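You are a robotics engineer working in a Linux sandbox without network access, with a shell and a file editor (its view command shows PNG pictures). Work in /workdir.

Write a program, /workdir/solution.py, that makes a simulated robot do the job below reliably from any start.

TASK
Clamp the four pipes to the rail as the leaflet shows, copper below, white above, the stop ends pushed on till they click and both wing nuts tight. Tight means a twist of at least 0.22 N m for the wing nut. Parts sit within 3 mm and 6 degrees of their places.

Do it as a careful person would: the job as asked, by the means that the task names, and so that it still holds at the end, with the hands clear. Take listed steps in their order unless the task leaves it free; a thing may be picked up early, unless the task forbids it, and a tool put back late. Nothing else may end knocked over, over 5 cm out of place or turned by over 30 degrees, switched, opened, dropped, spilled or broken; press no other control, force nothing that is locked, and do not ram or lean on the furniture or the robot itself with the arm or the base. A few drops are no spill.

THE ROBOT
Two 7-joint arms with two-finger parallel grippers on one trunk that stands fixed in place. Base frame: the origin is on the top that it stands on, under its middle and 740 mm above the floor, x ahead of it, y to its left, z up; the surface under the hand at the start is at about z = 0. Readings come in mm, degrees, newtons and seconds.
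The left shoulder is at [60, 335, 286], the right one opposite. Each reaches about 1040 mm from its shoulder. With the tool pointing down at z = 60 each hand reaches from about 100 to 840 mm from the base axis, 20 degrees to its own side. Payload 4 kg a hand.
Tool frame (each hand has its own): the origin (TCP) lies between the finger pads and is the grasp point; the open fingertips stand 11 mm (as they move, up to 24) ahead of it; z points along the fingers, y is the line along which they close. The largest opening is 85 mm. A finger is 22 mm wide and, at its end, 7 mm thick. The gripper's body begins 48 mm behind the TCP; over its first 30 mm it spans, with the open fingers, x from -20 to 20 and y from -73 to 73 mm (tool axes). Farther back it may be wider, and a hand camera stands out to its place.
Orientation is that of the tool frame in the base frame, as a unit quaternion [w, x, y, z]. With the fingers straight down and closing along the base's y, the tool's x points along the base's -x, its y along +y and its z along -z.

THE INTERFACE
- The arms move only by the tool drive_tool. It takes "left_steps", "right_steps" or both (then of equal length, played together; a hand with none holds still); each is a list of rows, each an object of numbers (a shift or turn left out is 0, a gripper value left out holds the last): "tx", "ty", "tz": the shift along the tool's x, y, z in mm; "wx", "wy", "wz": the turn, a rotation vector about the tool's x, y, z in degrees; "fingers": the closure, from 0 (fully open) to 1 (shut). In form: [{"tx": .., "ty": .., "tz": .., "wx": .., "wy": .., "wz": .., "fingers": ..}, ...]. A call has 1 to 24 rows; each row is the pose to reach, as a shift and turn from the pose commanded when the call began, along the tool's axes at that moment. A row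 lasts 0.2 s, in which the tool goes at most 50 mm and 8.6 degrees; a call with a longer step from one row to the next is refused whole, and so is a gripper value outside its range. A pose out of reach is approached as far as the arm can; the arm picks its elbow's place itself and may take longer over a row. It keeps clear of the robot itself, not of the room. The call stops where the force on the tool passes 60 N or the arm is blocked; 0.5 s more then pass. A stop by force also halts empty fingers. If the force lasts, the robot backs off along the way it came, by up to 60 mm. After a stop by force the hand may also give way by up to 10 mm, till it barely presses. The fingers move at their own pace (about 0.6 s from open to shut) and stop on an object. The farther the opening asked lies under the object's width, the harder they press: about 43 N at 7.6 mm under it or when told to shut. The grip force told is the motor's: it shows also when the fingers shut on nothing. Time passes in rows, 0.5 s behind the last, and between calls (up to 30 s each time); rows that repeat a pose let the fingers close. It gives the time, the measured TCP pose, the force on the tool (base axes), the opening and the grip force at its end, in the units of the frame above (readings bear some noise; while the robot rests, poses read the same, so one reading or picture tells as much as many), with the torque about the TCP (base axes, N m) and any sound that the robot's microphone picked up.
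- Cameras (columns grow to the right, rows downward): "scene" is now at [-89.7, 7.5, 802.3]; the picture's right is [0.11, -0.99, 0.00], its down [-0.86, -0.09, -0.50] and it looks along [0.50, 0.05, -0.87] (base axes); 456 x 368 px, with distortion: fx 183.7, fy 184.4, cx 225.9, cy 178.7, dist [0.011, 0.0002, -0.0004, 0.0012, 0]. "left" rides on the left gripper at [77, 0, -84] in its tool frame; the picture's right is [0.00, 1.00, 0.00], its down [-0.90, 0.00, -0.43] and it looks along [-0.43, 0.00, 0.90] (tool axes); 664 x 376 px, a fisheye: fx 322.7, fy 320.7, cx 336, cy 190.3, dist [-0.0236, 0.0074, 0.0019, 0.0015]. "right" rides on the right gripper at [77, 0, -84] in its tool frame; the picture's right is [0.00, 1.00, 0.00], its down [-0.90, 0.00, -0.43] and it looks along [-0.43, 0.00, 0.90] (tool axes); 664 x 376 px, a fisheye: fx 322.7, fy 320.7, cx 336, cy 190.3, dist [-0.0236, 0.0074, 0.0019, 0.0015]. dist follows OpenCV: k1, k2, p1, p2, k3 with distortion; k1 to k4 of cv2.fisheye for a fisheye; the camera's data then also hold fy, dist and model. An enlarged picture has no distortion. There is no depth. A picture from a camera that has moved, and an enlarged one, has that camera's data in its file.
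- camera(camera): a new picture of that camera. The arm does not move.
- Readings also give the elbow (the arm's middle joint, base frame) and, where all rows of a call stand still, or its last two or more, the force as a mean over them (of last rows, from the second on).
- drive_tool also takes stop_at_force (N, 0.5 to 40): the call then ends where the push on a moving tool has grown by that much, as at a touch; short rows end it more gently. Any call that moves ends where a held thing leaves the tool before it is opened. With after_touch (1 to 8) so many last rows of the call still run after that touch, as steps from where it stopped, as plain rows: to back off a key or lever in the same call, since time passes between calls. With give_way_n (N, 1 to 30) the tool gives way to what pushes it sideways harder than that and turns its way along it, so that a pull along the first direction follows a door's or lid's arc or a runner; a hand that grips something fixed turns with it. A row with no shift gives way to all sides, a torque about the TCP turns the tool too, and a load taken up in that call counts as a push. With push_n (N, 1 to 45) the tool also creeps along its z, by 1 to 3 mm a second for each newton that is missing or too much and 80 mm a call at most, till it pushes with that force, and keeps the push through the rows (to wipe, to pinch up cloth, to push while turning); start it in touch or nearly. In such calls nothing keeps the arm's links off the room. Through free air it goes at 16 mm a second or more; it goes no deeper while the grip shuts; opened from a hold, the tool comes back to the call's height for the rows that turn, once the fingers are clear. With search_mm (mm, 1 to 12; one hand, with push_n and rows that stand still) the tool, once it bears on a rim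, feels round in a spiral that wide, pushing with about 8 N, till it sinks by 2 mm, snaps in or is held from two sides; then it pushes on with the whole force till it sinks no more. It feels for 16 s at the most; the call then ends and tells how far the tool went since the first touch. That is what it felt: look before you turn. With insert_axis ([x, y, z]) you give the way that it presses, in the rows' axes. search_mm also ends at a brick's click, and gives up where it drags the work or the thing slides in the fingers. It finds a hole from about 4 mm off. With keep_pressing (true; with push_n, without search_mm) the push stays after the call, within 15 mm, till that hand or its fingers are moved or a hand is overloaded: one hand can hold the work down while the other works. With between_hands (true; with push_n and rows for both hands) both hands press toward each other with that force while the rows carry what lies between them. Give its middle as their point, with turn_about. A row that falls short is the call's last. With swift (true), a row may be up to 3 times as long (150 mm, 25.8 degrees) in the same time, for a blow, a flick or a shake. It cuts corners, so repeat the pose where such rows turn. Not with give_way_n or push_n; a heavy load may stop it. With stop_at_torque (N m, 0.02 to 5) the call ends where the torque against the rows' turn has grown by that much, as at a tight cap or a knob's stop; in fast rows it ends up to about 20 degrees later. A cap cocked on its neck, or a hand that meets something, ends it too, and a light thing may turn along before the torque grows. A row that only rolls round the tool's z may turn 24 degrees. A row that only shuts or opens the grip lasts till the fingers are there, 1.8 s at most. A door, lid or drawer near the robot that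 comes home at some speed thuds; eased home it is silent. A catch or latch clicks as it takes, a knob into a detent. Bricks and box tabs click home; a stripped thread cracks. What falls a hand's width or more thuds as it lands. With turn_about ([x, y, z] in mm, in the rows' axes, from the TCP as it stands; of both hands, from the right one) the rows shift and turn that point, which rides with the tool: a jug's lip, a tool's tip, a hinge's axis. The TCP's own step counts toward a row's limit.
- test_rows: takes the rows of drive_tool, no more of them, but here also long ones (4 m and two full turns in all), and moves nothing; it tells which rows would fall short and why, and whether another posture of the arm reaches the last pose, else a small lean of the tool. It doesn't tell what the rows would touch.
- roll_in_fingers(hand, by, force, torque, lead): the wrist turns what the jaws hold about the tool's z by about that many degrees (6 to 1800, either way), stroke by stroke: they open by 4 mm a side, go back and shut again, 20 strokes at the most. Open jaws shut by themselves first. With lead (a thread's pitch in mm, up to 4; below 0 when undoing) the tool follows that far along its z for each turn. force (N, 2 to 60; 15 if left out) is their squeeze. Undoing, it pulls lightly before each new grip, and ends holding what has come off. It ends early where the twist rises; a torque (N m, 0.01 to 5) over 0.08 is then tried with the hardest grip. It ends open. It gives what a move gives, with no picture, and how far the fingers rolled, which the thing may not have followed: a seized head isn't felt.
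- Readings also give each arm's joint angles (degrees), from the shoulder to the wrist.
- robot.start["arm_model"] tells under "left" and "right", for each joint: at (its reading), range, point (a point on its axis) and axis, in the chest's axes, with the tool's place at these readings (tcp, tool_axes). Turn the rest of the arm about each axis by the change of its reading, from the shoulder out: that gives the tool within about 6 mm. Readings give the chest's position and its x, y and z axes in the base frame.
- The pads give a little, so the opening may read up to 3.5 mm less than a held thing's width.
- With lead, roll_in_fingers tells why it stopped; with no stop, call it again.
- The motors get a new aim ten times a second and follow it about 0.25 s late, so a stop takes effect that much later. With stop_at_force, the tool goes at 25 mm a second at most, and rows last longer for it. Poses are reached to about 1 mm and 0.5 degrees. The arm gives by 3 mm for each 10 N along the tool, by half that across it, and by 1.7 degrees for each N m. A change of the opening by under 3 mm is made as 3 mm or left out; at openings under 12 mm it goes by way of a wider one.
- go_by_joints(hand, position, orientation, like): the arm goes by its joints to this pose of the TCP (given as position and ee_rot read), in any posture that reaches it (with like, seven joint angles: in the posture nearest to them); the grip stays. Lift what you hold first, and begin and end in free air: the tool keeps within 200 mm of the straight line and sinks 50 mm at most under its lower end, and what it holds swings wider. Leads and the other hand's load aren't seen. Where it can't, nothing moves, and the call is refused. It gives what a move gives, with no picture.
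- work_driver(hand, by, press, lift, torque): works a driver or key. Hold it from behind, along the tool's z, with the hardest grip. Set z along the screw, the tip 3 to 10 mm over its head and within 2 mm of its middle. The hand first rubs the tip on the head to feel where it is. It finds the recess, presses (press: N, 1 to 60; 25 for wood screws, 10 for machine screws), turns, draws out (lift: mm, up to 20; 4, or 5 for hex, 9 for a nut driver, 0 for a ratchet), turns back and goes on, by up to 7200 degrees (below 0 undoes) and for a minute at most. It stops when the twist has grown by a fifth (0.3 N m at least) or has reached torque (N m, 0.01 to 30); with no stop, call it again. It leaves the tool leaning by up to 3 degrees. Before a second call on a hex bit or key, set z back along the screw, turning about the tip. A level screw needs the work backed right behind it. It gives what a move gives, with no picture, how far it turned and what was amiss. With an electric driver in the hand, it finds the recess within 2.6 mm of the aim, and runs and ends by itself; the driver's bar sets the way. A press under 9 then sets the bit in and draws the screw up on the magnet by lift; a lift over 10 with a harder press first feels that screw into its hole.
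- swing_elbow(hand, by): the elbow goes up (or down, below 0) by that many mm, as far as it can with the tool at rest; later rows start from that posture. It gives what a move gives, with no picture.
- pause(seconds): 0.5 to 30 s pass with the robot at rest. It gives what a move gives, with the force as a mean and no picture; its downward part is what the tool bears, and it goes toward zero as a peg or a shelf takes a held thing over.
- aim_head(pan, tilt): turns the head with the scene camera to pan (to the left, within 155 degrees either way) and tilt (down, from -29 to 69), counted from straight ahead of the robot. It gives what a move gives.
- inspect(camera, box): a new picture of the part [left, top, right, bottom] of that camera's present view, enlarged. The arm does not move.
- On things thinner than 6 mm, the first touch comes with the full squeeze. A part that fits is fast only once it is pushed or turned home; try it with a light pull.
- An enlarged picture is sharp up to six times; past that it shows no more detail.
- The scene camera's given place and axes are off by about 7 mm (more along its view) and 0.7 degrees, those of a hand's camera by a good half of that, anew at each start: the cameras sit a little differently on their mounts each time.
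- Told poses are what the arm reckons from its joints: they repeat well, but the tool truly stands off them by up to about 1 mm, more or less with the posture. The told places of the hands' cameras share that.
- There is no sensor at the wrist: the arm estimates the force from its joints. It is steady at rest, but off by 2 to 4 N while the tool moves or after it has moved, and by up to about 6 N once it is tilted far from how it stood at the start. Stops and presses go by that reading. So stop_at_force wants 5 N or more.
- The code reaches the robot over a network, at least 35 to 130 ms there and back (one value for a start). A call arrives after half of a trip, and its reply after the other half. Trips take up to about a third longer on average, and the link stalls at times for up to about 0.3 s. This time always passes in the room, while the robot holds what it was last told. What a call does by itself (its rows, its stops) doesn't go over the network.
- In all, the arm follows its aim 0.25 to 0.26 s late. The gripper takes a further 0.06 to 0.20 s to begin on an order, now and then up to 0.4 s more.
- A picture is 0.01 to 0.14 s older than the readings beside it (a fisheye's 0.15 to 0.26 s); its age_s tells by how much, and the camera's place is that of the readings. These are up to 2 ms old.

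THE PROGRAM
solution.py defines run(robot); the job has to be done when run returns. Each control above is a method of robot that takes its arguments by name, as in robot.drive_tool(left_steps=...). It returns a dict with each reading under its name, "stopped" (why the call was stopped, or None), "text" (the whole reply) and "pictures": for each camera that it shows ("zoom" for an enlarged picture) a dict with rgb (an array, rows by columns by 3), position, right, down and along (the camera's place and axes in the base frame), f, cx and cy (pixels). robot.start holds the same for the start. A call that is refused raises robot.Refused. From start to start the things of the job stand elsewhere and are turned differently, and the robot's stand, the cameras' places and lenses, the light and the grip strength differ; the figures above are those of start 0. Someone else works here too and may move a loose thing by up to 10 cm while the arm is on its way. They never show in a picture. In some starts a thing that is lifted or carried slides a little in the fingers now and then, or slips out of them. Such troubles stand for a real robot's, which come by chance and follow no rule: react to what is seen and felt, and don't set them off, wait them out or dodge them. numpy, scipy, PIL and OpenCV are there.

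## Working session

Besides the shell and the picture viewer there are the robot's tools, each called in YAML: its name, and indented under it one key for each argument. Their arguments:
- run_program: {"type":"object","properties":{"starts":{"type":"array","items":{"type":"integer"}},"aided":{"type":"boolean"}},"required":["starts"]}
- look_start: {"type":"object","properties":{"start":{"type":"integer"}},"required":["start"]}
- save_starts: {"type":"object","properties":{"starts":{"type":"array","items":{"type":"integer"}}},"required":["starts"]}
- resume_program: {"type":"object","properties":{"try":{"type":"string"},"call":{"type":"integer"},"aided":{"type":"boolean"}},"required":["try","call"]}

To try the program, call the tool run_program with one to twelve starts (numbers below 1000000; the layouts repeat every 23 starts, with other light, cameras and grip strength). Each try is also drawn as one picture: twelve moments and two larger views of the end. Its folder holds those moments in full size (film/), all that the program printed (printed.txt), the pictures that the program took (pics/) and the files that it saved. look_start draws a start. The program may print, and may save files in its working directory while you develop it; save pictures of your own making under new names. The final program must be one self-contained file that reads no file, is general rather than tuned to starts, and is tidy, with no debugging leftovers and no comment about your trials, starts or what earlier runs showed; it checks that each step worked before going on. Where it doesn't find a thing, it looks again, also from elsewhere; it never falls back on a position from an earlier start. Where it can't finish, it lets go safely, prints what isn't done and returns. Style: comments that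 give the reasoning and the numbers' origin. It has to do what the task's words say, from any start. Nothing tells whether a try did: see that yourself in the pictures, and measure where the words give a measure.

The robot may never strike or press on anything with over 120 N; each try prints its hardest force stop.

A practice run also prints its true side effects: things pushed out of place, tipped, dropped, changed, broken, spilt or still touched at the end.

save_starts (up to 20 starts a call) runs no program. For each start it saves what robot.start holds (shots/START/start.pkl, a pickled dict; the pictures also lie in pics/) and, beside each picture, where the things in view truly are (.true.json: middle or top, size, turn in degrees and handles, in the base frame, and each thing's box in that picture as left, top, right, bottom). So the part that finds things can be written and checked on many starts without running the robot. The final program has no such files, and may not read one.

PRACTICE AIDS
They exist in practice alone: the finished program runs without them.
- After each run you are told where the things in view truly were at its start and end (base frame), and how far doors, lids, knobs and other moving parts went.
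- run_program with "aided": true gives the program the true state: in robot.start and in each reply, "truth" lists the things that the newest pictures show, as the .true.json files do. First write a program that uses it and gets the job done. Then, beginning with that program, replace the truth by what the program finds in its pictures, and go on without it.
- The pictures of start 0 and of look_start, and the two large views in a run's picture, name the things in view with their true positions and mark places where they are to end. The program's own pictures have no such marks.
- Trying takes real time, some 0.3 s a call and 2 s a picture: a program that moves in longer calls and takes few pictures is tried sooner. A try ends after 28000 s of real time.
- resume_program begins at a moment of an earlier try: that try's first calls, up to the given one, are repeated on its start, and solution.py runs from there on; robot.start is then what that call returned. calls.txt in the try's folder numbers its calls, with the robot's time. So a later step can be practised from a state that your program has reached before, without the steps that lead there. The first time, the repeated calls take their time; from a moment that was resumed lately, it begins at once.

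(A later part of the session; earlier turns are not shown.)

```bash
cd /workdir && ls && cat final.py && cat build.sh && wc -l src/*
```

```text
__pycache__
a.png
arm_sim.py
b.png
build.sh
c0.npy
cal0R.pkl
dbg.sh
dev.py
e1.py
ed.py
ed1.py
ed2.py
ed3.py
ev.py
ev0.txt
ev1.txt
ev_0.pkl
ev_1.pkl
exp.py
explib.py
fault.py
final.py
joined.py
leaf.png
leaf0.py
leaf1.py
leaf2.py
leaf3.py
leaf4.py
leaf_ev.py
leaf_fit.py
leaf_fit2.py
leaf_tri.py
leafmaps.pkl
lee_ev.py
m.png
mk.sh
mont.py
near2.py
near_ev.py
nutend.py
nutfit.py
nutg.png
nutg.py
nutstat.py
o.png
p0.txt
p1.txt
park_ev.py
pics
plan_ev.py
replay.py
revtest.py
rs.py
runs
scan.py
shots
show.sh
small_ev.py
small_sum.py
solution.py
src
src_034
src_038
src_039
src_040
src_043
src_048
src_049
src_050
st.py
start0
stray_dev.py
sub.py
survey_ev.py
t.py
t1.py
t135.py
t2.py
t3.py
t31.py
t4.py
t_lee.py
top_ev.py
truthlib.py
x_dbg.py
x_fault.py
x_log.py
x_nut.py
x_nut2.py
x_res.py
x_survey.py
# final.py : build solution.py without the logging
import glob,re,ast,collections
text=''.join(open(f).read() for f in sorted(glob.glob('/workdir/src/*.py')))
text=''.join(l for l in text.splitlines(True) if not re.match(r'\s*(log|keep_sighting)\(',l))
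open('/workdir/solution.py','w').write(text)
tree=ast.parse(text)
for i,l in enumerate(text.splitlines(),1):
    if len(l)>120 or l!=l.rstrip(): print('LONG',i,l)
used=collections.Counter(n.id for n in ast.walk(tree) if isinstance(n,ast.Name) and isinstance(n.ctx,ast.Load))
used+=collections.Counter(n.attr for n in ast.walk(tree) if isinstance(n,ast.Attribute) and isinstance(n.ctx,ast.Load))
for n in ast.walk(tree):
    name=n.name if isinstance(n,(ast.FunctionDef,ast.ClassDef)) else n.id if isinstance(n,ast.Name) and isinstance(n.ctx,ast.Store) else n.attr if isinstance(n,ast.Attribute) and isinstance(n.ctx,ast.Store) else (n.asname or n.name) if isinstance(n,ast.alias) else n.arg if isinstance(n,ast.arg) else None
    if name and not used[name] and name not in('_','run','__init__'): print('UNUSED',name,getattr(n,'lineno',''))
for f in ast.walk(tree):
    if isinstance(f,ast.FunctionDef):
        ld={n.id for n in ast.walk(f) if isinstance(n,ast.Name) and isinstance(n.ctx,ast.Load)}
        for n in ast.walk(f):
            nm=n.id if isinstance(n,ast.Name) and isinstance(n.ctx,ast.Store) else n.arg if isinstance(n,ast.arg) else None
            if nm and nm not in ld and nm not in('_','self'): print('LOCAL',f.name,nm)
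import builtins
defined={n.id for n in ast.walk(tree) if isinstance(n,ast.Name) and isinstance(n.ctx,ast.Store)}|{n.name for n in ast.walk(tree) if isinstance(n,(ast.FunctionDef,ast.ClassDef))}|{n.asname or n.name for n in ast.walk(tree) if isinstance(n,ast.alias)}|{n.arg for n in ast.walk(tree) if isinstance(n,ast.arg)}|set(dir(builtins))|{n.name for n in ast.walk(tree) if isinstance(n,ast.ExceptHandler)}
print('UNDEFINED',{n.id for n in ast.walk(tree) if isinstance(n,ast.Name)}-defined, len(text.splitlines()),'lines')
#!/bin/sh
# build.sh [extra file appended]
cd /workdir; cat src/*.py $1 > solution.py; python -m py_compile solution.py && wc -l solution.py
   109 src/a_head.py
   295 src/b_models.py
   176 src/c_vision.py
   188 src/d_maps.py
   111 src/d_stray.py
   354 src/e_arms.py
   131 src/f_table.py
   225 src/g_plans.py
   178 src/h_job.py
   576 src/i_steps.py
  2343 total
```

```bash
cd /workdir && cat src/i_steps.py
```

```text
    # ---- taking and leaving parts

    def look_about(self, arm, point):
        """Bring the list of loose parts up to date round a point."""
        with contextlib.suppress(OutOfReach):
            self.go_over(arm, point, (-20, 0, 20), 330)
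        self.table.note(self.view(arm.look(), arm.fingers))

    def look_for_stray(self, kind, point):
        """Look from all round a point for a part that has fallen onto something."""
        arm, sightings = min(self.arms, key=lambda arm: gap(arm.aim, shift(*point))[0]), []
        point = np.r_[point[:2], 40]
        for roll in (60, 180, 300, 120, 240):
            with contextlib.suppress(OutOfReach):
                if len(sightings) < 3:
                    yaw = arm.bearing(point) + roll
                    self.go_to_any(arm, [arm.lookout(point, yaw, pitch, 320) for pitch in (0, 12)])
                    picture = arm.look_at(Body(Model([post(FALL, 0, 1)]), shift(*point)), 30)
                    things = self.table.things() + [(arm.fingers, "dark")]
                    sightings.append(Sighting(picture, kind, self.table.top, things))
                    keep_sighting(kind, point, picture, self.table.things() + [(arm.fingers, "dark")])
        part = find_stray(kind, sightings, point) if len(sightings) > 1 else None
        if part:
            self.table.loose = [other for other in self.table.loose
                                if other.trust > CERTAIN or not part.overlaps(other)] + [part]

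    def recover(self, kind):
        """Search for as long as a part of this kind is missing: where it went astray, all over the
        table, and on the rail."""
        self.searches += len(self.table.missing([kind]))
        if self.searches > MOST_SEARCHES:
            raise Hopeless(f"no {kind.name} is in sight and within reach")
        if self.table.missing([kind]) and kind in self.mishaps:
            self.look_for_stray(kind, self.mishaps[kind])
        self.search([FIRST_LOOKS] + MORE_LOOKS, [kind])
        if self.table.missing([kind]):
            self.look_for_stray(kind, self.table.rail[:3, 3])

    def examine(self, arm, part):
        """Measure a part from close by. If it isn't as expected, see what is there instead."""
        picture, screens = arm.look_at(part.body, 15), [arm.fingers] + ROBOT_BODIES
        fit = best_fit(picture, part.kind, [part.pose] + part.guesses, screens, 8)
        if fit.support < 0.75 and part.kind in SMALL:
            guesses = [pose(part.pose[:3, 3] * (1, 1, 0), Z * yaw) @ rest
                       for rest in part.kind.rests for yaw in (0, 30, 60)]
            fit = best_fit(picture, part.kind, [fit.pose] + guesses, screens, 15)
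        log("examine", part.kind.name, fit.support, twist(inverse(part.pose) @ fit.pose), fit=fit)
        if fit.support > 0.6:
            part.pose, part.trust, part.guesses = fit.pose, 1.0, []
            return True
        self.table.loose.remove(part)
        self.look_about(arm, part.pose[:3, 3])
        # If it seems from afar to be just there again, it doesn't lie flat, or it is something else.
        doubles = [other for other in self.table.loose if other.kind is part.kind and other.trust < 1
                   and gap(other.pose, part.pose)[0] < 12]
        self.table.loose = [other for other in self.table.loose if other not in doubles]
        if part.trust > SURE and self.table.missing([part.kind]):
            self.look_for_stray(part.kind, part.pose[:3, 3])
        return False

    def look_closer(self, part):
        """Examine a part from nearly straight above, with whichever hand gets there."""
        for arm in sorted(self.arms, key=lambda arm: gap(arm.aim, part.pose)[0]):
            with contextlib.suppress(OutOfReach):
                self.go_over(arm, part.pose[:3, 3], (-20, -5), 280)
                return self.examine(arm, part)
        return False

    def plan_for(self, parts, goal, fitters):
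        """The best plan for one of some parts, or None. From afar a part may be misplaced by 15 mm,
        and so only seem to leave no room for the fingers."""
        plan = self.planner.choose(parts, goal, fitters)
        for part in parts:
            if plan is None and part.trust < 1 and part in self.table.loose and self.look_closer(part):
                plan = self.planner.choose([part], goal, fitters)
        return plan

    def approach(self, plan):
        """Go to where the part is seen well: over the grasp, or for a pipe higher up and crosswise."""
        arm, place = plan.arm, plan.part.pose
        try:
            if plan.part.kind.model is PIPE_MODEL:
                self.go_to_any(arm, [arm.lookout(place[:3, 3], heading(place[:3, 0]) + turn, pitch, 250)
                                     for turn in (-90, 90) for pitch in (-15, 10)])
            else:
                self.travel(arm, raised(plan.grasp, HOVER), then=[plan.grasp])
        except OutOfReach:
            self.planner.barred.append((arm, plan.grasp))
            return False
        return True

    def take(self, plan, goal, fitters):
        """Measure a plan's part, plan again, and pick it up. Returns the new plan if the part is ready to
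        be fitted; one that had to be tipped or moved is set down again."""
        arm, part = plan.arm, plan.part
        if part.stray or self.approach(plan) and self.examine(arm, part):
            plan = self.planner.choose([part], goal, fitters)
            if plan and plan.arm is arm and self.pick(plan):
                if plan.placement is not None:
                    return plan
                self.set_down(arm, plan.last_pitch, goal, fitters)
        return None

    def fetch(self, kind, goal, fitters):
        """Take a part in a grasp that suits its place."""
        for _ in range(16):
            plan = self.plan_for([part for part in self.table.loose if part.kind is kind], goal, fitters)
            if plan is None:
                self.table.loose = [part for part in self.table.loose if part.kind is not kind]
                self.planner.barred = []
                self.recover(kind)
            elif plan := self.take(plan, goal, fitters):
                return plan
        raise Setback(f"no {kind.name} could be got ready")

    def clear_workspace(self):
        """Move away the loose parts that lie too near the rail, while they can still be got at."""
        goals, stuck = dict(reversed(STEPS[len(self.table.fitted):])), []
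        for _ in range(12):
            part = next((part for part in self.table.loose if part.kind in goals and part not in stuck
                         and (part.stray or len(self.table.fitted) >= 2)    # the lowest clamps are in nobody's way
                         and self.planner.must_move(part, goals[part.kind])), None)
            if part is None:
                return
            log("clear", part.kind.name, (inverse(self.table.rail) @ part.pose)[:3, 3], part.trust)
            if plan := self.plan_for([part], goals[part.kind], ()):
                self.take(plan, goals[part.kind], ())
            else:
                log("STUCK")
                stuck.append(part)

    def pick(self, plan):
        arm, part = plan.arm, plan.part
        log("pick", arm.side, part.kind.name, plan.cost, plan.grasp[:3, 3], np.array(yaw_and_pitch(plan.grasp)), plan.opening, plan.placement is not None)
        self.handled, hover = part.kind, raised(plan.grasp, HOVER)
        try:
            self.travel(arm, hover, then=[plan.grasp, raised(plan.grasp, 70)], opening=plan.opening)
        except OutOfReach:
            self.planner.barred.append((arm, plan.grasp))
            return False
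        arm.move([raised(plan.grasp, 55)])
        if is_shallow(plan):
            # The fingertips find what it lies on, and rise by a little more than they sink as they close.
            sinking = lowest(plan.grasp, plan.opening) - lowest(plan.grasp, plan.width)
            short = arm.feel(raised(plan.grasp, -sinking - 0.5), beyond=3, force=5)
            arm.move([at_height(arm.aim, arm.pose[2, 3] + sinking + 0.3)])
        else:
            short = arm.feel(plan.grasp, force=8)
        log("  short", short, arm.read("wrist_force"))
        self.table.loose.remove(part)
        self.planner.barred.append((arm, plan.grasp))   # if it fails, the next try is to differ
        if short > 2.5:
            raise Setback(f"the {arm.side} hand met something on its way to the {part.kind.name}")
        if part.kind is NUT:    # fingers that snap shut may flick it away
            arm.grip(plan.width - 3)
        arm.close_on(plan.width)
        self.planner.barred.pop()
        arm.load, arm.pitch = Part(part.kind, plan.hold), yaw_and_pitch(plan.grasp)[1]
        arm.rise(self.carrying_height(arm, arm.aim) if plan.placement is None else HOVER)
        return True

    def check_load(self, arm):
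        """Measure how the part sits in the hand. It can only slide and turn in the plane of the pads."""
        load = arm.load
        picture = arm.look_at(Body(load.kind.model, arm.pose @ load.pose), 15)
        tool = picture.told @ inverse(arm.mount)
        body, about = Body(load.kind.model, tool @ load.pose), tool @ shift(z=12)
        along = FIXED if body.model is PIPE_MODEL else 6    # a pipe's ends are out of sight
        # The search also goes a little sideways, by as much as the camera's calibration may be off.
        trials = grid(span(along, along / 4) if along > 1 else [0], span(1.6, 0.8), span(6, 1.5), [0], span(12, 3), [0])
        fits = [Fit(picture, *body, about, [along / 2, 1, 3, FIXED, 5, FIXED], [arm.fingers], choice)
                for choice in (None, trials)]
        fit = fits[int(fits[1].support > fits[0].support + 0.03)]
        log("in hand", load.kind.name, fit.support, fit.change, arm.opening, fit=fit)
        if fit.support < 0.4:
            raise Setback(f"the {load.kind.name} has shifted in the {arm.side} hand")
        change, sight = fit.change * (1, 0, 1, 0, 1, 0), unit((load.pose - arm.mount)[:3, 3] * (1, 0, 1))
        # Only its size tells how far the part is from the camera, and that is good to about 2 percent.
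        if abs(change[:3] @ sight) < 2.5:
            change[:3] -= sight * (change[:3] @ sight)
        load.pose = inverse(tool) @ fit.placed(change)

    def set_down(self, arm, pitch, goal=None, fitters=()):
        """Put the load on a free spot of the table."""
        for _ in range(4):
            plan = self.planner.parking(arm, pitch, goal, fitters)
            if plan is None:
                break
            log("set down", plan.cost, plan.part.pose[:3, 3], np.array(yaw_and_pitch(plan.grasp)))
            try:
                self.travel(arm, raised(plan.grasp, self.carrying_height(arm, plan.grasp)), then=[plan.grasp])
            except OutOfReach:
                self.planner.barred.append((arm, plan.grasp))
                continue
            try:
                self.check_load(arm)
                doubt = 8
            except Setback:
                doubt = 40
            target = plan.grasp @ plan.hold @ inverse(arm.load.pose)
            target = raised(target, max(-lowest(target, arm.width), 0))
            arm.move([raised(target, 50)])
            short = arm.feel(target, beyond=7, force=5)
            log("  short", short, arm.read("wrist_force"))
            if -6 < short < doubt:  # it bears on the table, rather than on nothing or on another thing
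                self.table.loose.append(plan.part)
                arm.leave(plan.opening)
                return
            arm.move([raised(target, HOVER)])
            self.table.note(self.view(arm.look(), arm.fingers))
            self.table.unfit.append(plan.part.body)
        raise Setback("there is no room to set a part down")

    # ---- fitting parts

    def bring(self, plan, place):
        """Carry the load to over its place, and return the tool's pose that puts it there."""
        arm = plan.arm
        target = place @ inverse(arm.load.pose)
        try:
            self.travel(arm, raised(target, self.under_studs(arm, place) + 22), then=[target])
        except OutOfReach:
            self.planner.barred.append((arm, target))
            raise
        self.check_load(arm)
        return place @ inverse(arm.load.pose)

    def under_studs(self, arm, place):
        """How far the load's bottom is below the studs' tips, once it is in its place."""
        return arm.rail[2, 3] + STUD_TOP - apply(place, arm.load.kind.model.points)[:, 2].min()

    def place_of(self, plan):
        """Where the load is to be, as the arm reckons it. A pipe or stop end keeps its roll."""
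        return plan.arm.rail @ plan.placement

    def seat(self, arm, target):
        """Lower the load till it bears, and leave it. That has to be at the right height, but for
        the few millimetres that it may have slid in the fingers."""
        short = arm.feel(target, beyond=4)
        log("  seat", short, arm.read("wrist_force"))
        if not -3.5 < short < 7.5:
            raise Setback(f"the {arm.load.kind.name} came to rest {short:.0f} mm off its height")
        arm.leave(room(target, arm.width, self.table.assembly(arm.rail), (12, 8))[1])

    def thread(self, plan):
        """Put a clamp or a cover over its stud. If it lands on the stud's tip, try round about."""
        arm, place = plan.arm, self.place_of(plan)
        self.bring(plan, place)
        height = self.under_studs(arm, place)
        for nudge in NUDGES:
            target = shift(*nudge) @ place @ inverse(arm.load.pose)
            arm.move([raised(target, height + 6)])
            short = arm.feel(raised(target, height - 6), slow=10)
            log("  entry", nudge, short, arm.read("wrist_force"))
            if short < 2:
                # Fingertips that reach past a cover meet the clamp below; it drops the rest of the way.
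                floor = arm.rail[2, 3] + STUD_TOP - height
                return self.seat(arm, raised(target, max(floor - lowest(target, arm.width), 0)))
            arm.move([raised(arm.aim, 8)])
            self.check_load(arm)
        raise Setback(f"the {arm.load.kind.name} doesn't go over the stud")

    def lay(self, plan):
        """Lay a pipe in its grooves. If it is tilted a little, they right it as it is let go."""
        target = self.bring(plan, self.place_of(plan))
        plan.arm.move([raised(target, 25)])
        self.seat(plan.arm, target)

    def regrip(self, arm, grasp, kind, alone=True, margin=10):
        """Grip a part that is on the rail."""
        width = kind.widths[1]
        self.travel(arm, raised(grasp, HOVER), then=[grasp], alone=alone, opening=width + margin)
        arm.move([raised(grasp, 40)])
        if arm.feel(grasp, force=8) > 2.5:
            raise Setback(f"the {arm.side} hand met something on its way to the {kind.name}")
        arm.close_on(width)

    def hold(self, pipe, alone):
        """Grip a pipe in the clamps. 30 mm off its middle and leaning by 8 degrees, the hand is
        clear of both the nearer stud and the hand at the stop end."""
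< truncated lines 281-299 >
...ace)
        self.hold(pipe, alone=False)
        for nudge in NUDGES:
            self.check_load(arm)
            start = shift(*arm.rail[:3, 1:3] @ nudge) @ place @ inverse(arm.load.pose)
            if gap(arm.aim, start)[0] > 40:
                arm.move([raised(start, 40)])
                if arm.feel(start, force=8) > 2:
                    raise Setback("something is in the stop end's way")
            arm.move([start])
            short = arm.feel(shift(*-11 * arm.rail[:3, 0]) @ start, slow=11)
            log("  mouth", nudge, short, arm.read("wrist_force"))
            if short < 3:
                return self.push_home(pipe)
            arm.move([start])
        raise Setback("the stop end doesn't go over the pipe")

    def push_home(self, pipe):
        """Push till the click; push fits take up to 45 N. The arms give by about 5 mm and a degree
        for 10 N, so each step also makes up for what they have given."""
        arm, holder, way = self.pusher, self.holder, -self.pusher.rail[:3, 0]
        # A wrist joint bears 9 N m, or 30 N at the fingers. With the elbow aside, two of them share the load.
        arm.swing_elbow(-70)
        goals, grasp, arm.load = {hand: hand.pose for hand in self.arms}, holder.aim, None
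        for _ in range(24):
            goals[arm] = shift(*way * (way @ (arm.pose - goals[arm])[:3, 3] + 4)) @ goals[arm]
            reply = self.drive_both({hand: blend(hand.pose, goal, 0.75) @ inverse(hand.pose) @ hand.aim
                                     for hand, goal in goals.items()})
            push, self.fast = -way @ arm.read("wrist_force"), "snap" in str(reply.get("heard"))
            log("  push", way @ (arm.pose - holder.pose)[:3, 3], push, way @ holder.read("wrist_force"), twist(inverse(goals[arm]) @ arm.pose), twist(inverse(goals[holder]) @ holder.pose), reply.get("heard"), reply["stopped"])
            if self.fast or push > 50 or reply["stopped"] or arm.opening < 20:
                break
        self.fast |= "snap" in str(self.drive_both({hand: hand.pose for hand in self.arms}).get("heard"))
        arm.leave(38)
        self.release(pipe, grasp)
        if not self.fast:
            raise Setback("the stop end didn't click")

    def drive_both(self, goals):
        steps = {f"{arm.side}_steps": [arm.row(goal)] * 2 for arm, goal in goals.items()}
        reply = self.arms[0].call("drive_tool", **steps)
        for arm, goal in goals.items():
            arm.aim = arm.pose if reply["stopped"] else goal
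        return reply

    def turn(self, arm, axis, angle, lead=0.0, step=22.0, **options):
        """Turn the hand clockwise about an upright axis, following a thread. Returns the angle turned."""
        turned, about = 0.0, shift(*axis)
        for size in np.diff(np.linspace(0, angle, int(abs(angle) / min(170, 22 * step)) + 2)):
            def after(part):
                return shift(z=-lead * part / 360) @ about @ spin(Z, -part) @ inverse(about) @ arm.aim

            rows = [arm.row(after(part)) for part in np.linspace(0, size, int(abs(size) / step) + 2)[1:]]
            reply = arm.call("drive_tool", **{f"{arm.side}_steps": rows + rows[-1:]}, **options)
            size -= wrap(heading(arm.pose[:3, 0]) - heading(after(size)[:3, 0])) if reply["stopped"] else 0
            arm.aim, turned = after(size), turned + size
            if reply["stopped"]:
                break
            if arm.leeway < 50:     # the elbow takes a share of the turn, and sinks
                arm.lift_elbow(25)
        arm.mind_load()
        return turned

    def screw_on(self, plan):
        """Start a wing nut on its stud, and then turn it down."""
        arm, place = plan.arm, self.place_of(plan)
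        seated = self.bring(plan, place)[2, 3]
        meeting = seated + self.under_studs(arm, place)     # the hand's height as the nut meets the stud
        for nudge in NUDGES[:7]:
            axis = place[:2, 3] + nudge
            arm.move([shift(*(axis - (arm.aim @ arm.load.pose)[:2, 3])) @ at_height(arm.aim, meeting + 8)])
            self.turn(arm, axis, arm.roll - 330)
            short = arm.feel(at_height(arm.aim, meeting), slow=5, beyond=4, force=5)
            arm.drive([at_height(arm.aim, arm.pose[2, 3] - 1.2)])
            log("  touch", nudge, short, arm.pose[2, 3], arm.read("wrist_force"))
            self.turn(arm, axis, 300, LEAD)
            # A nut that has taken the thread holds the hand back from rising.
            height = arm.pose[2, 3]
            arm.drive([at_height(arm.aim, height + 3)])
            log("  pull", height, arm.pose[2, 3], arm.read("wrist_force"), arm.read("moment"))
            if arm.pose[2, 3] < height + 1.3:
                arm.load = None
                arm.drive([at_height(arm.aim, height)])
                # A touch is good to about a millimetre; beyond that, the nut has slid in the fingers.
                return self.tighten(arm, axis, seated + short - np.clip(short, -1.5, 1))
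        raise Setback("the wing nut doesn't take the thread")

    def tighten(self, arm, axis, seated):
        """Turn a nut in strokes of half a turn till it is tight; the hand is then at the height `seated`."""
        idle = [0]      # what the twist reads while the nut runs free
        while arm.aim[2, 3] > seated - 3:
            if arm.roll < 168:
                arm.grip(56)    # the wings span 42 mm
                self.turn(arm, axis, -180)
                arm.close_on(NUT.widths[1])
            stroke, near = min(arm.roll - 12, 180), arm.aim[2, 3] < seated + 2
            stroke -= self.turn(arm, axis, stroke, LEAD, 9 if near else 22, stop_at_torque=0.5)
            log("  stroke", stroke, arm.roll, arm.pose[2, 3] - seated, arm.aim[2, 3] - seated, arm.opening, arm.read("wrist_force"), arm.read("moment"), arm.read("elbow").round())
            twists = [arm.read("moment")[2]]
            idle += twists if stroke < 1 and arm.aim[2, 3] > seated + 0.7 else []
            while stroke > 1:
                stroke -= self.turn(arm, axis, min(4, stroke), LEAD)
                twists.append(arm.read("moment")[2])
                log("    ", stroke, arm.read("moment"), np.mean(idle))
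                if np.mean(twists[-2:]) - np.mean(idle) > TIGHT:
                    if arm.aim[2, 3] > seated + 2.5:
                        raise Setback("the wing nut is stuck above its seat")
                    self.fast = True
                    return arm.leave(56)
        raise Setback("the wing nut doesn't get tight")

    # ---- checking and mending

    def overlook(self):
        """Bring either hand to where its camera sees the whole rail, and return its arm."""
        for arm in (self.nearest, self.other(self.nearest)):
            point, yaw = apply(arm.rail, (0, 0, 40)), heading(arm.rail[:3, 0])
            with contextlib.suppress(OutOfReach):
                self.go_to_any(arm, [arm.lookout(point, yaw + turn, pitch, 300)
                                     for turn in (-90, 90) for pitch in (0, -15)])
                return arm
        raise Hopeless("neither hand can get over the rail")

    def review(self, kind, goal):
        """See how a part sits on the rail, measured in one picture with the rail itself, and add it to the
        fitted parts if it is there. From above, heights are hard to see; they are felt as a part is put on."""
        arm = self.overlook()
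        picture = arm.look_at(Body(RAIL.model, arm.rail), 60)
        rail = Fit(picture, RAIL.model, arm.rail, arm.rail, [1.5, 1.5, 0.5, FIXED, FIXED, 0.3],
                   self.table.assembly(arm.rail)[1:] + [arm.fingers, Body(kind.model, arm.rail @ goal)]).pose

        def measure(part):
            places, screens = [rail @ part.pose], self.table.assembly(rail, part) + [arm.fingers]
            if part.kind is NUT:    # it may stand at any height and turn of its thread
                places = [places[0] @ spin(Z, yaw) for yaw in range(0, 180, 15)]
                slack, trials = [0.7, 0.7, 6, FIXED, FIXED, 10], grid([0], [0], range(0, 9, 2), [0], [0], span(6, 3))
            elif part.kind.is_round:
                slack, trials = [15, 1, FIXED, FIXED, FIXED, 0.3], grid(span(30, 1), [0], [0], [0], [0], [0])
            else:
                slack, trials = [1, 1, 0.3, 0.3, 0.3, 10], grid([0], [0], [0], [0], [0], span(20, 2))
            fit = max((Fit(picture, part.kind.model, place, pose(place[:3, 3], rail[:3, :3]), slack, screens, trials)
                       for place in places), key=lambda fit: fit.support)
            # The part below may have much the same outline, but not the same colour.
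            colours = sort_colours(picture, picture.project(apply(fit.pose, part.kind.model.core))[None])
            log("review", part.kind.name, fit.support, colours[part.kind.colours[0]].mean(), fit.change, fit=fit)
            if fit.support < (0.3 if part.kind is NUT else 0.4) or colours[part.kind.colours[0]].mean() < 0.4:
                return False
            seen = inverse(rail) @ fit.pose
            part.pose = shift(seen[0, 3] - part.pose[0, 3]) @ part.pose if part.kind.is_round else seen
            return True

        part = Part(kind, goal)
        if measure(part):
            self.table.fitted.append(part)
        if kind is STOP_END:
            measure(self.pipe_for(goal))
        return part if part in self.table.fitted else None

    def in_place(self, part, goal):
        """Within half of what the task allows. A bare pipe is centred anyway after its stop end is on."""
        if part.kind.is_round:
            return abs(self.pipe_for(goal).pose[0, 3]) < (1.5 if part.kind is STOP_END else 5)
        return gap(part.pose, goal)[1] < 3

    def straighten(self, part, goal):
        """Slide a pipe to the middle. A clamp or a cover turns on its stud as the fingers close on it."""
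        if part.kind.is_round:
            self.hold(self.pipe_for(goal), alone=True)
            return self.release(self.pipe_for(goal), self.holder.aim)
        self.table.fitted.remove(part)
        arm = self.nearest
        self.regrip(arm, self.grasp_on_rail(arm, part.kind, goal), part.kind, margin=20)
        arm.leave(part.kind.widths[1] + 10)

    def grasp_on_rail(self, arm, kind, place):
        grasps = [(cost, raised(level(arm.rail @ place) @ relative, 1))
                  for cost, relative, suits in plain_grasps(kind) if suits]
        return min(grasps, key=lambda pair: pair[0] + self.planner.strain(arm, pair[1])
                   + room(pair[1], kind.widths[1], self.table.assembly(arm.rail), (12,))[0])[1]

    def fasten(self, part, goal):
        """Go on with a nut or a stop end that is on, but not yet fast."""
        self.table.fitted.remove(part)
        arm = self.nearest if part.kind is NUT else self.pusher
        grasp = self.grasp_on_rail(arm, part.kind, part.pose)
        if part.kind is NUT:
            self.regrip(arm, grasp, NUT, margin=38)
            self.tighten(arm, (arm.rail @ goal)[:2, 3], grasp[2, 3] + goal[2, 3] - part.pose[2, 3])
        else:
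            self.travel(arm, raised(grasp, HOVER), then=[grasp], opening=38)
            self.hold(self.pipe_for(goal), alone=False)
            self.regrip(arm, grasp, STOP_END, alone=False)
            self.push_home(self.pipe_for(goal))

    def let_go(self):
        """After a setback, free the hands and lift them. A load is set down on a free spot,
        or failing that on whatever is below it."""
        for arm in sorted(self.arms, key=lambda arm: arm.load is not None):
            with contextlib.suppress(Setback):
                if not arm.load:
                    arm.grip(min(max(arm.opening, arm.width) + 10, WIDE_OPEN))
                arm.drive([raised(arm.aim, np.clip(HOVER + 90 - arm.aim[2, 3], 0, HOVER + 20))])
                if arm.load:
                    self.set_down(arm, arm.pitch)
            with contextlib.suppress(Setback):
                if arm.load:
                    arm.feel(at_height(arm.aim, 20))
                    arm.leave(arm.width + 10)

    def regroup(self):
        """After a setback, see what has become of the place where it happened."""
        arm = min(self.arms, key=lambda arm: arm.aim[2, 3])
        spot = self.mishaps[self.handled] = arm.aim[:3, 3]
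        self.let_go()
        self.look_about(arm, spot)

    def fit(self, kind, goal):
        """Carry out one step, and go on trying till it is seen to be done."""
        part, ways = None, {STOP_END: self.push_on, NUT: self.screw_on, COPPER: self.lay, WHITE: self.lay}
        for _ in range(10):
            try:
                if part is None:
                    self.fast = kind not in (STOP_END, NUT)
                    self.clear_workspace()
                    plan = self.fetch(kind, goal, [self.pusher] if kind is STOP_END else self.arms)
                    ways.get(kind, self.thread)(plan)
                elif self.fast:
                    self.straighten(part, goal)
                else:
                    self.fasten(part, goal)
            except Setback as setback:
                print(f"Setback: {setback}.")
                log("SETBACK", setback)
                self.regroup()
            if kind is NUT and self.fast:   # grey on a grey cover, it is better felt than seen
                return self.table.fitted.append(Part(kind, goal))
            self.table.fitted = [other for other in self.table.fitted if other is not part]
            part = self.review(kind, goal)
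            if part is None:
                self.recover(self.handled or kind)
            elif self.fast and self.in_place(part, goal):
                return
        raise Hopeless(f"the {kind.name} couldn't be fitted")

    @property
    def nearest(self):
        return min(self.arms, key=lambda arm: gap(arm.aim, self.table.rail)[0])

    @property
    def pusher(self):
        """The arm toward which the rail's arrow points."""
        return max(self.arms, key=lambda arm: arm.chain.shoulder @ self.table.rail[:3, 0])

    @property
    def holder(self):
        return self.other(self.pusher)


LEAD = 1.25     # of the studs' M8 thread
TIGHT = 0.46    # N m; the 0.22 that is asked, and 2.5 times the noise in a mean of two readings
# Where to try next if a part misses its stud or pipe; the holes leave about a millimetre of play.
NUDGES = [np.zeros(2)] + [radius * np.array([np.cos(angle), np.sin(angle)])
                          for radius, count in ((1.3, 6), (2.6, 12)) for angle in np.arange(count) * 2 * np.pi / count]


def run(robot):
    job, done = Job(robot), 0
    try:
        job.survey()
        for kind, goal in STEPS:
            job.fit(kind, goal)
            done += 1
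    except (Setback, Hopeless, robot.Refused) as reason:
        print(f"Giving up: {reason}. Not fitted: {', '.join(kind.name for kind, _ in STEPS[done:])}.")
        job.let_go()
    for arm in job.arms:
        with contextlib.suppress(Setback):
            job.park(arm)
```

```bash
cd /workdir && ls runs | tail -16 && ls runs/051_start23009 && grep -n "stroke\|touch\|pull\|review\|SETBACK" runs/051_start23009/log.txt | tail -70 | cut -c1-200
```

```text
049_start184
049_start185
050_start182
050_start185
050_start186
050_start187
050_start188
050_start205
050_start206
051_start23000
051_start23005
051_start23006
051_start23007
051_start23008
051_start23009
051_start23010
calls.txt
film
film.png
fit_0091.jpg
fit_0091.pkl
fit_0100.jpg
fit_0100.pkl
fit_0108.jpg
fit_0108.pkl
fit_0111.jpg
fit_0111.pkl
fit_0127.jpg
fit_0127.pkl
fit_0130.jpg
fit_0130.pkl
fit_0139.jpg
fit_0139.pkl
fit_0147.jpg
fit_0147.pkl
fit_0156.jpg
fit_0156.pkl
fit_0164.jpg
fit_0164.pkl
fit_0174.jpg
fit_0174.pkl
fit_0182.jpg
fit_0182.pkl
fit_0185.jpg
fit_0185.pkl
fit_0195.jpg
fit_0195.pkl
fit_0202.jpg
fit_0202.pkl
fit_0205.jpg
fit_0205.pkl
fit_0214.jpg
fit_0214.pkl
fit_0222.jpg
fit_0222.pkl
fit_0227.jpg
fit_0227.pkl
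fit_0238.jpg
fit_0238.pkl
fit_0246.jpg
fit_0246.pkl
fit_0255.jpg
fit_0255.pkl
fit_0261.jpg
fit_0261.pkl
fit_0288.jpg
fit_0288.pkl
fit_0291.jpg
fit_0291.pkl
fit_0301.jpg
fit_0301.pkl
fit_0311.jpg
fit_0311.pkl
fit_0320.jpg
fit_0320.pkl
fit_0326.jpg
fit_0326.pkl
fit_0353.jpg
fit_0353.pkl
fit_0356.jpg
fit_0356.pkl
fit_0365.jpg
fit_0365.pkl
fit_0373.jpg
fit_0373.pkl
fit_0376.jpg
fit_0376.pkl
fit_0385.jpg
fit_0385.pkl
fit_0393.jpg
fit_0393.pkl
fit_0396.jpg
fit_0396.pkl
fit_0405.jpg
fit_0405.pkl
fit_0412.jpg
fit_0412.pkl
fit_0415.jpg
fit_0415.pkl
fit_0424.jpg
fit_0424.pkl
fit_0431.jpg
fit_0431.pkl
fit_0434.jpg
fit_0434.pkl
fit_0444.jpg
fit_0444.pkl
fit_0454.jpg
fit_0454.pkl
fit_0463.jpg
fit_0463.pkl
fit_0469.jpg
fit_0469.pkl
fit_0496.jpg
fit_0496.pkl
fit_0499.jpg
fit_0499.pkl
fit_0509.jpg
fit_0509.pkl
fit_0519.jpg
fit_0519.pkl
fit_0528.jpg
fit_0528.pkl
fit_0534.jpg
fit_0534.pkl
fit_0559.jpg
fit_0559.pkl
fit_0562.jpg
fit_0562.pkl
fit_0578.jpg
fit_0578.pkl
fit_0581.jpg
fit_0581.pkl
fit_0590.jpg
fit_0590.pkl
fit_0598.jpg
fit_0598.pkl
fit_0601.jpg
fit_0601.pkl
fit_0610.jpg
fit_0610.pkl
fit_0618.jpg
fit_0618.pkl
fit_0621.jpg
fit_0621.pkl
fit_0630.jpg
fit_0630.pkl
fit_0638.jpg
fit_0638.pkl
fit_0641.jpg
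fit_0641.pkl
fit_0650.jpg
fit_0650.pkl
fit_0658.jpg
fit_0658.pkl
fit_0661.jpg
fit_0661.pkl
fit_0672.jpg
fit_0672.pkl
fit_0680.jpg
fit_0680.pkl
fit_0690.jpg
fit_0690.pkl
fit_0769.jpg
fit_0769.pkl
fit_0781.jpg
fit_0781.pkl
fit_0789.jpg
fit_0789.pkl
fit_0799.jpg
fit_0799.pkl
log.txt
pics
printed.txt
solution.py
state_00.pkl
state_01.pkl
state_02.pkl
state_03.pkl
state_04.pkl
state_05.pkl
state_06.pkl
state_07.pkl
state_08.pkl
state_09.pkl
state_10.pkl
state_11.pkl
state_12.pkl
state_13.pkl
state_14.pkl
state_15.pkl
state_16.pkl
state_17.pkl
39:[108 208s] review green clamp half 0.8 1.0 [ 0.02 -0.12  0.47  0.27 -0.54  0.34]
46:[117 226s] SETBACK the green clamp half slipped out of the right hand
47:[127 238s] review green clamp half 0.19 0.0 [-0.1   0.6   0.11  0.16 -0.06 -9.4 ]
69:[182 343s] review green clamp half 0.8 1.0 [-0.08  0.26  0.25  0.21  0.62  0.14]
77:[202 379s] review copper pipe 0.89 0.69 [-0.46 -0.85  0.   -0.   -0.   -0.07]
85:[222 415s] review copper pipe 0.9 0.69 [-0.04 -0.12  0.    0.   -0.   -0.  ]
112:[288 529s] review stop end 0.78 0.89 [ 0.41 -0.56 -0.    0.   -0.    0.33]
113:[288 529s] review copper pipe 0.8 0.64 [-0.45 -0.69 -0.    0.   -0.    0.06]
140:[353 638s] review stop end 0.75 0.89 [ 1.23  0.12 -0.    0.   -0.    0.05]
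141:[353 638s] review copper pipe 0.81 0.6 [ 0.34 -0.05 -0.    0.   -0.    0.12]
150:[373 668s] review black clamp 0.94 0.96 [ 0.09  0.13  0.09  0.42  0.3  -0.12]
159:[393 697s] review black clamp 0.91 0.96 [ 0.95 -0.4  -0.2   0.44  0.01  0.18]
167:[412 732s] review white pipe 0.77 0.91 [-0.33 -0.24  0.    0.    0.   -0.23]
175:[431 768s] review white pipe 0.75 0.91 [ 0.19  0.    0.    0.    0.   -0.18]
202:[496 876s] review stop end 0.81 0.97 [ 0.71 -0.12 -0.   -0.   -0.   -0.04]
203:[496 876s] review white pipe 0.78 0.88 [-0.13 -0.19 -0.    0.   -0.    0.06]
228:[559 981s] review stop end 0.81 1.0 [ 0.41 -0.53 -0.    0.   -0.    0.34]
229:[559 981s] review white pipe 0.78 0.89 [-0.64 -0.19 -0.   -0.   -0.   -0.16]
236:[568 999s] SETBACK the green clamp half slipped out of the right hand
237:[578 1010s] review green clamp half 0.25 0.0 [ 0.08 -0.41 -0.09  0.04  0.07 -0.35]
245:[598 1043s] review green clamp half 0.92 0.95 [ 0.09  0.65 -0.15  0.37  0.41 -0.26]
254:[618 1071s] review green clamp half 0.86 0.99 [ 0.6  -0.2  -0.2   0.03  0.25 -0.33]
263:[638 1108s] review cover 0.62 0.99 [-0.48  1.12 -0.22 -0.28 -0.02  0.36]
272:[658 1138s] review cover 0.62 1.0 [ 0.29  0.33 -0.21 -0.18  0.08 -0.03]
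286:[694 1196s]   touch [0. 0.] -0.75 144.0 [-2.2 -0.5  4. ]
287:[697 1203s]   pull 143.5 143.5 [ 1.9  1.  -6. ] [-0.1  -0.08  0.05]
288:[703 1214s]   stroke 0.0 75.4 6.35 6.09 18 [2.  0.4 0.1] [-0.19 -0.18 -0.01] [223. -58. 562.]
289:[708 1224s]   stroke 0.0 84.5 5.95 5.55 18 [ 0.9  0.4 -1. ] [-0.06 -0.61 -0.1 ] [ 221. -140.  625.]
290:[713 1233s]   stroke 0.0 93.3 5.15 4.97 18 [ 1.8 -2.7 -0.4] [ 0.4  -0.39 -0.05] [ 224. -162.  635.]
291:[719 1243s]   stroke 0.0 110.0 4.75 4.35 18 [ 0.7 -0.9  0.9] [ 0.07 -0.65 -0.07] [222. -79. 582.]
292:[725 1253s]   stroke 0.0 110.1 4.05 3.72 18 [ 1.3 -0.8  1.1] [ 0.   -0.4  -0.18] [222. -78. 581.]
293:[731 1263s]   stroke 0.0 110.1 3.55 3.1 18 [-0.8 -0.5  0.1] [ 0.01 -0.58 -0.02] [222. -79. 582.]
294:[737 1273s]   stroke 0.0 110.2 3.25 2.47 18 [1.5 0.2 1.9] [ 0.05 -0.45 -0.12] [222. -79. 582.]
295:[743 1284s]   stroke 0.0 110.3 2.15 1.85 18 [ 1.6 -0.9 -0.5] [ 0.21 -0.23  0.01] [223. -78. 581.]
296:[749 1296s]   stroke 0.0 52.8 1.85 1.22 18 [ 1.  -0.8  1.4] [ 0.22 -0.19  0.08] [ 269. -332.  651.]
297:[755 1310s]   stroke 0.0 36.9 0.65 0.61 18 [ 1.8 -0.8  2.2] [ 0.24 -0.27 -0.08] [ 300. -404.  623.]
298:[761 1324s]   stroke 103.0 173.4 0.85 0.34 17 [-0.2  0.2 -0.2] [ 0.11 -0.07 -0.28] [ 250. -271.  657.]
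315:[803 1395s]   touch [0. 0.] -0.29 144.9 [-1.2  1.1  4.1]
316:[806 1401s]   pull 143.9 143.9 [ 1.1  0.7 -6. ] [ 0.14 -0.01 -0.03]
317:[813 1412s]   stroke 0.0 110.7 6.21 6.08 18 [-0.3 -8.5  0.1] [ 0.28 -0.09  0.04] [ 69.  10. 533.]
318:[819 1424s]   stroke 0.0 111.2 5.61 5.46 18 [-2.5 -6.6  0.8] [ 0.01 -0.1   0.01] [ 69.  11. 533.]
319:[825 1434s]   stroke 0.0 111.1 5.01 4.83 18 [-0.3 -5.8 -1.2] [ 0.04 -0.02  0.  ] [ 69.  12. 532.]
320:[831 1446s]   stroke 0.0 111.2 4.41 4.21 18 [-0.1 -5.6  1.2] [ 0.06 -0.16 -0.01] [ 68.  12. 532.]
321:[837 1457s]   stroke 0.0 111.4 4.31 3.58 18 [-2.  -5.3  1. ] [ 0.07 -0.33 -0.24] [ 69.  11. 532.]
322:[843 1468s]   stroke 0.0 111.3 3.11 2.96 18 [-2.5 -7.   2.1] [ 0.03 -0.28  0.01] [ 69.  12. 532.]
323:[849 1479s]   stroke 0.0 111.6 2.51 2.33 18 [ 0.  -6.6  0.2] [ 0.24 -0.23 -0.05] [ 70.  12. 531.]
324:[855 1491s]   stroke 0.0 111.7 1.71 1.71 18 [-1.2 -8.1  1.2] [ 0.23 -0.18  0.13] [ 71.  12. 531.]
325:[861 1504s]   stroke 0.0 53.6 1.61 1.08 18 [-2.8 -3.   3.5] [ 0.18 -0.2  -0.13] [ 188. -229.  674.]
326:[866 1516s]   stroke 0.0 32.3 0.41 0.55 18 [-1.6 -3.5  4.1] [ 0.31 -0.03  0.14] [ 338. -362.  600.]
327:[871 1525s]   stroke 130.51 148.1 0.21 0.4 17 [-1.3  0.6  1.2] [-0.06 -0.13 -0.27] [ 452. -387.  429.]
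```

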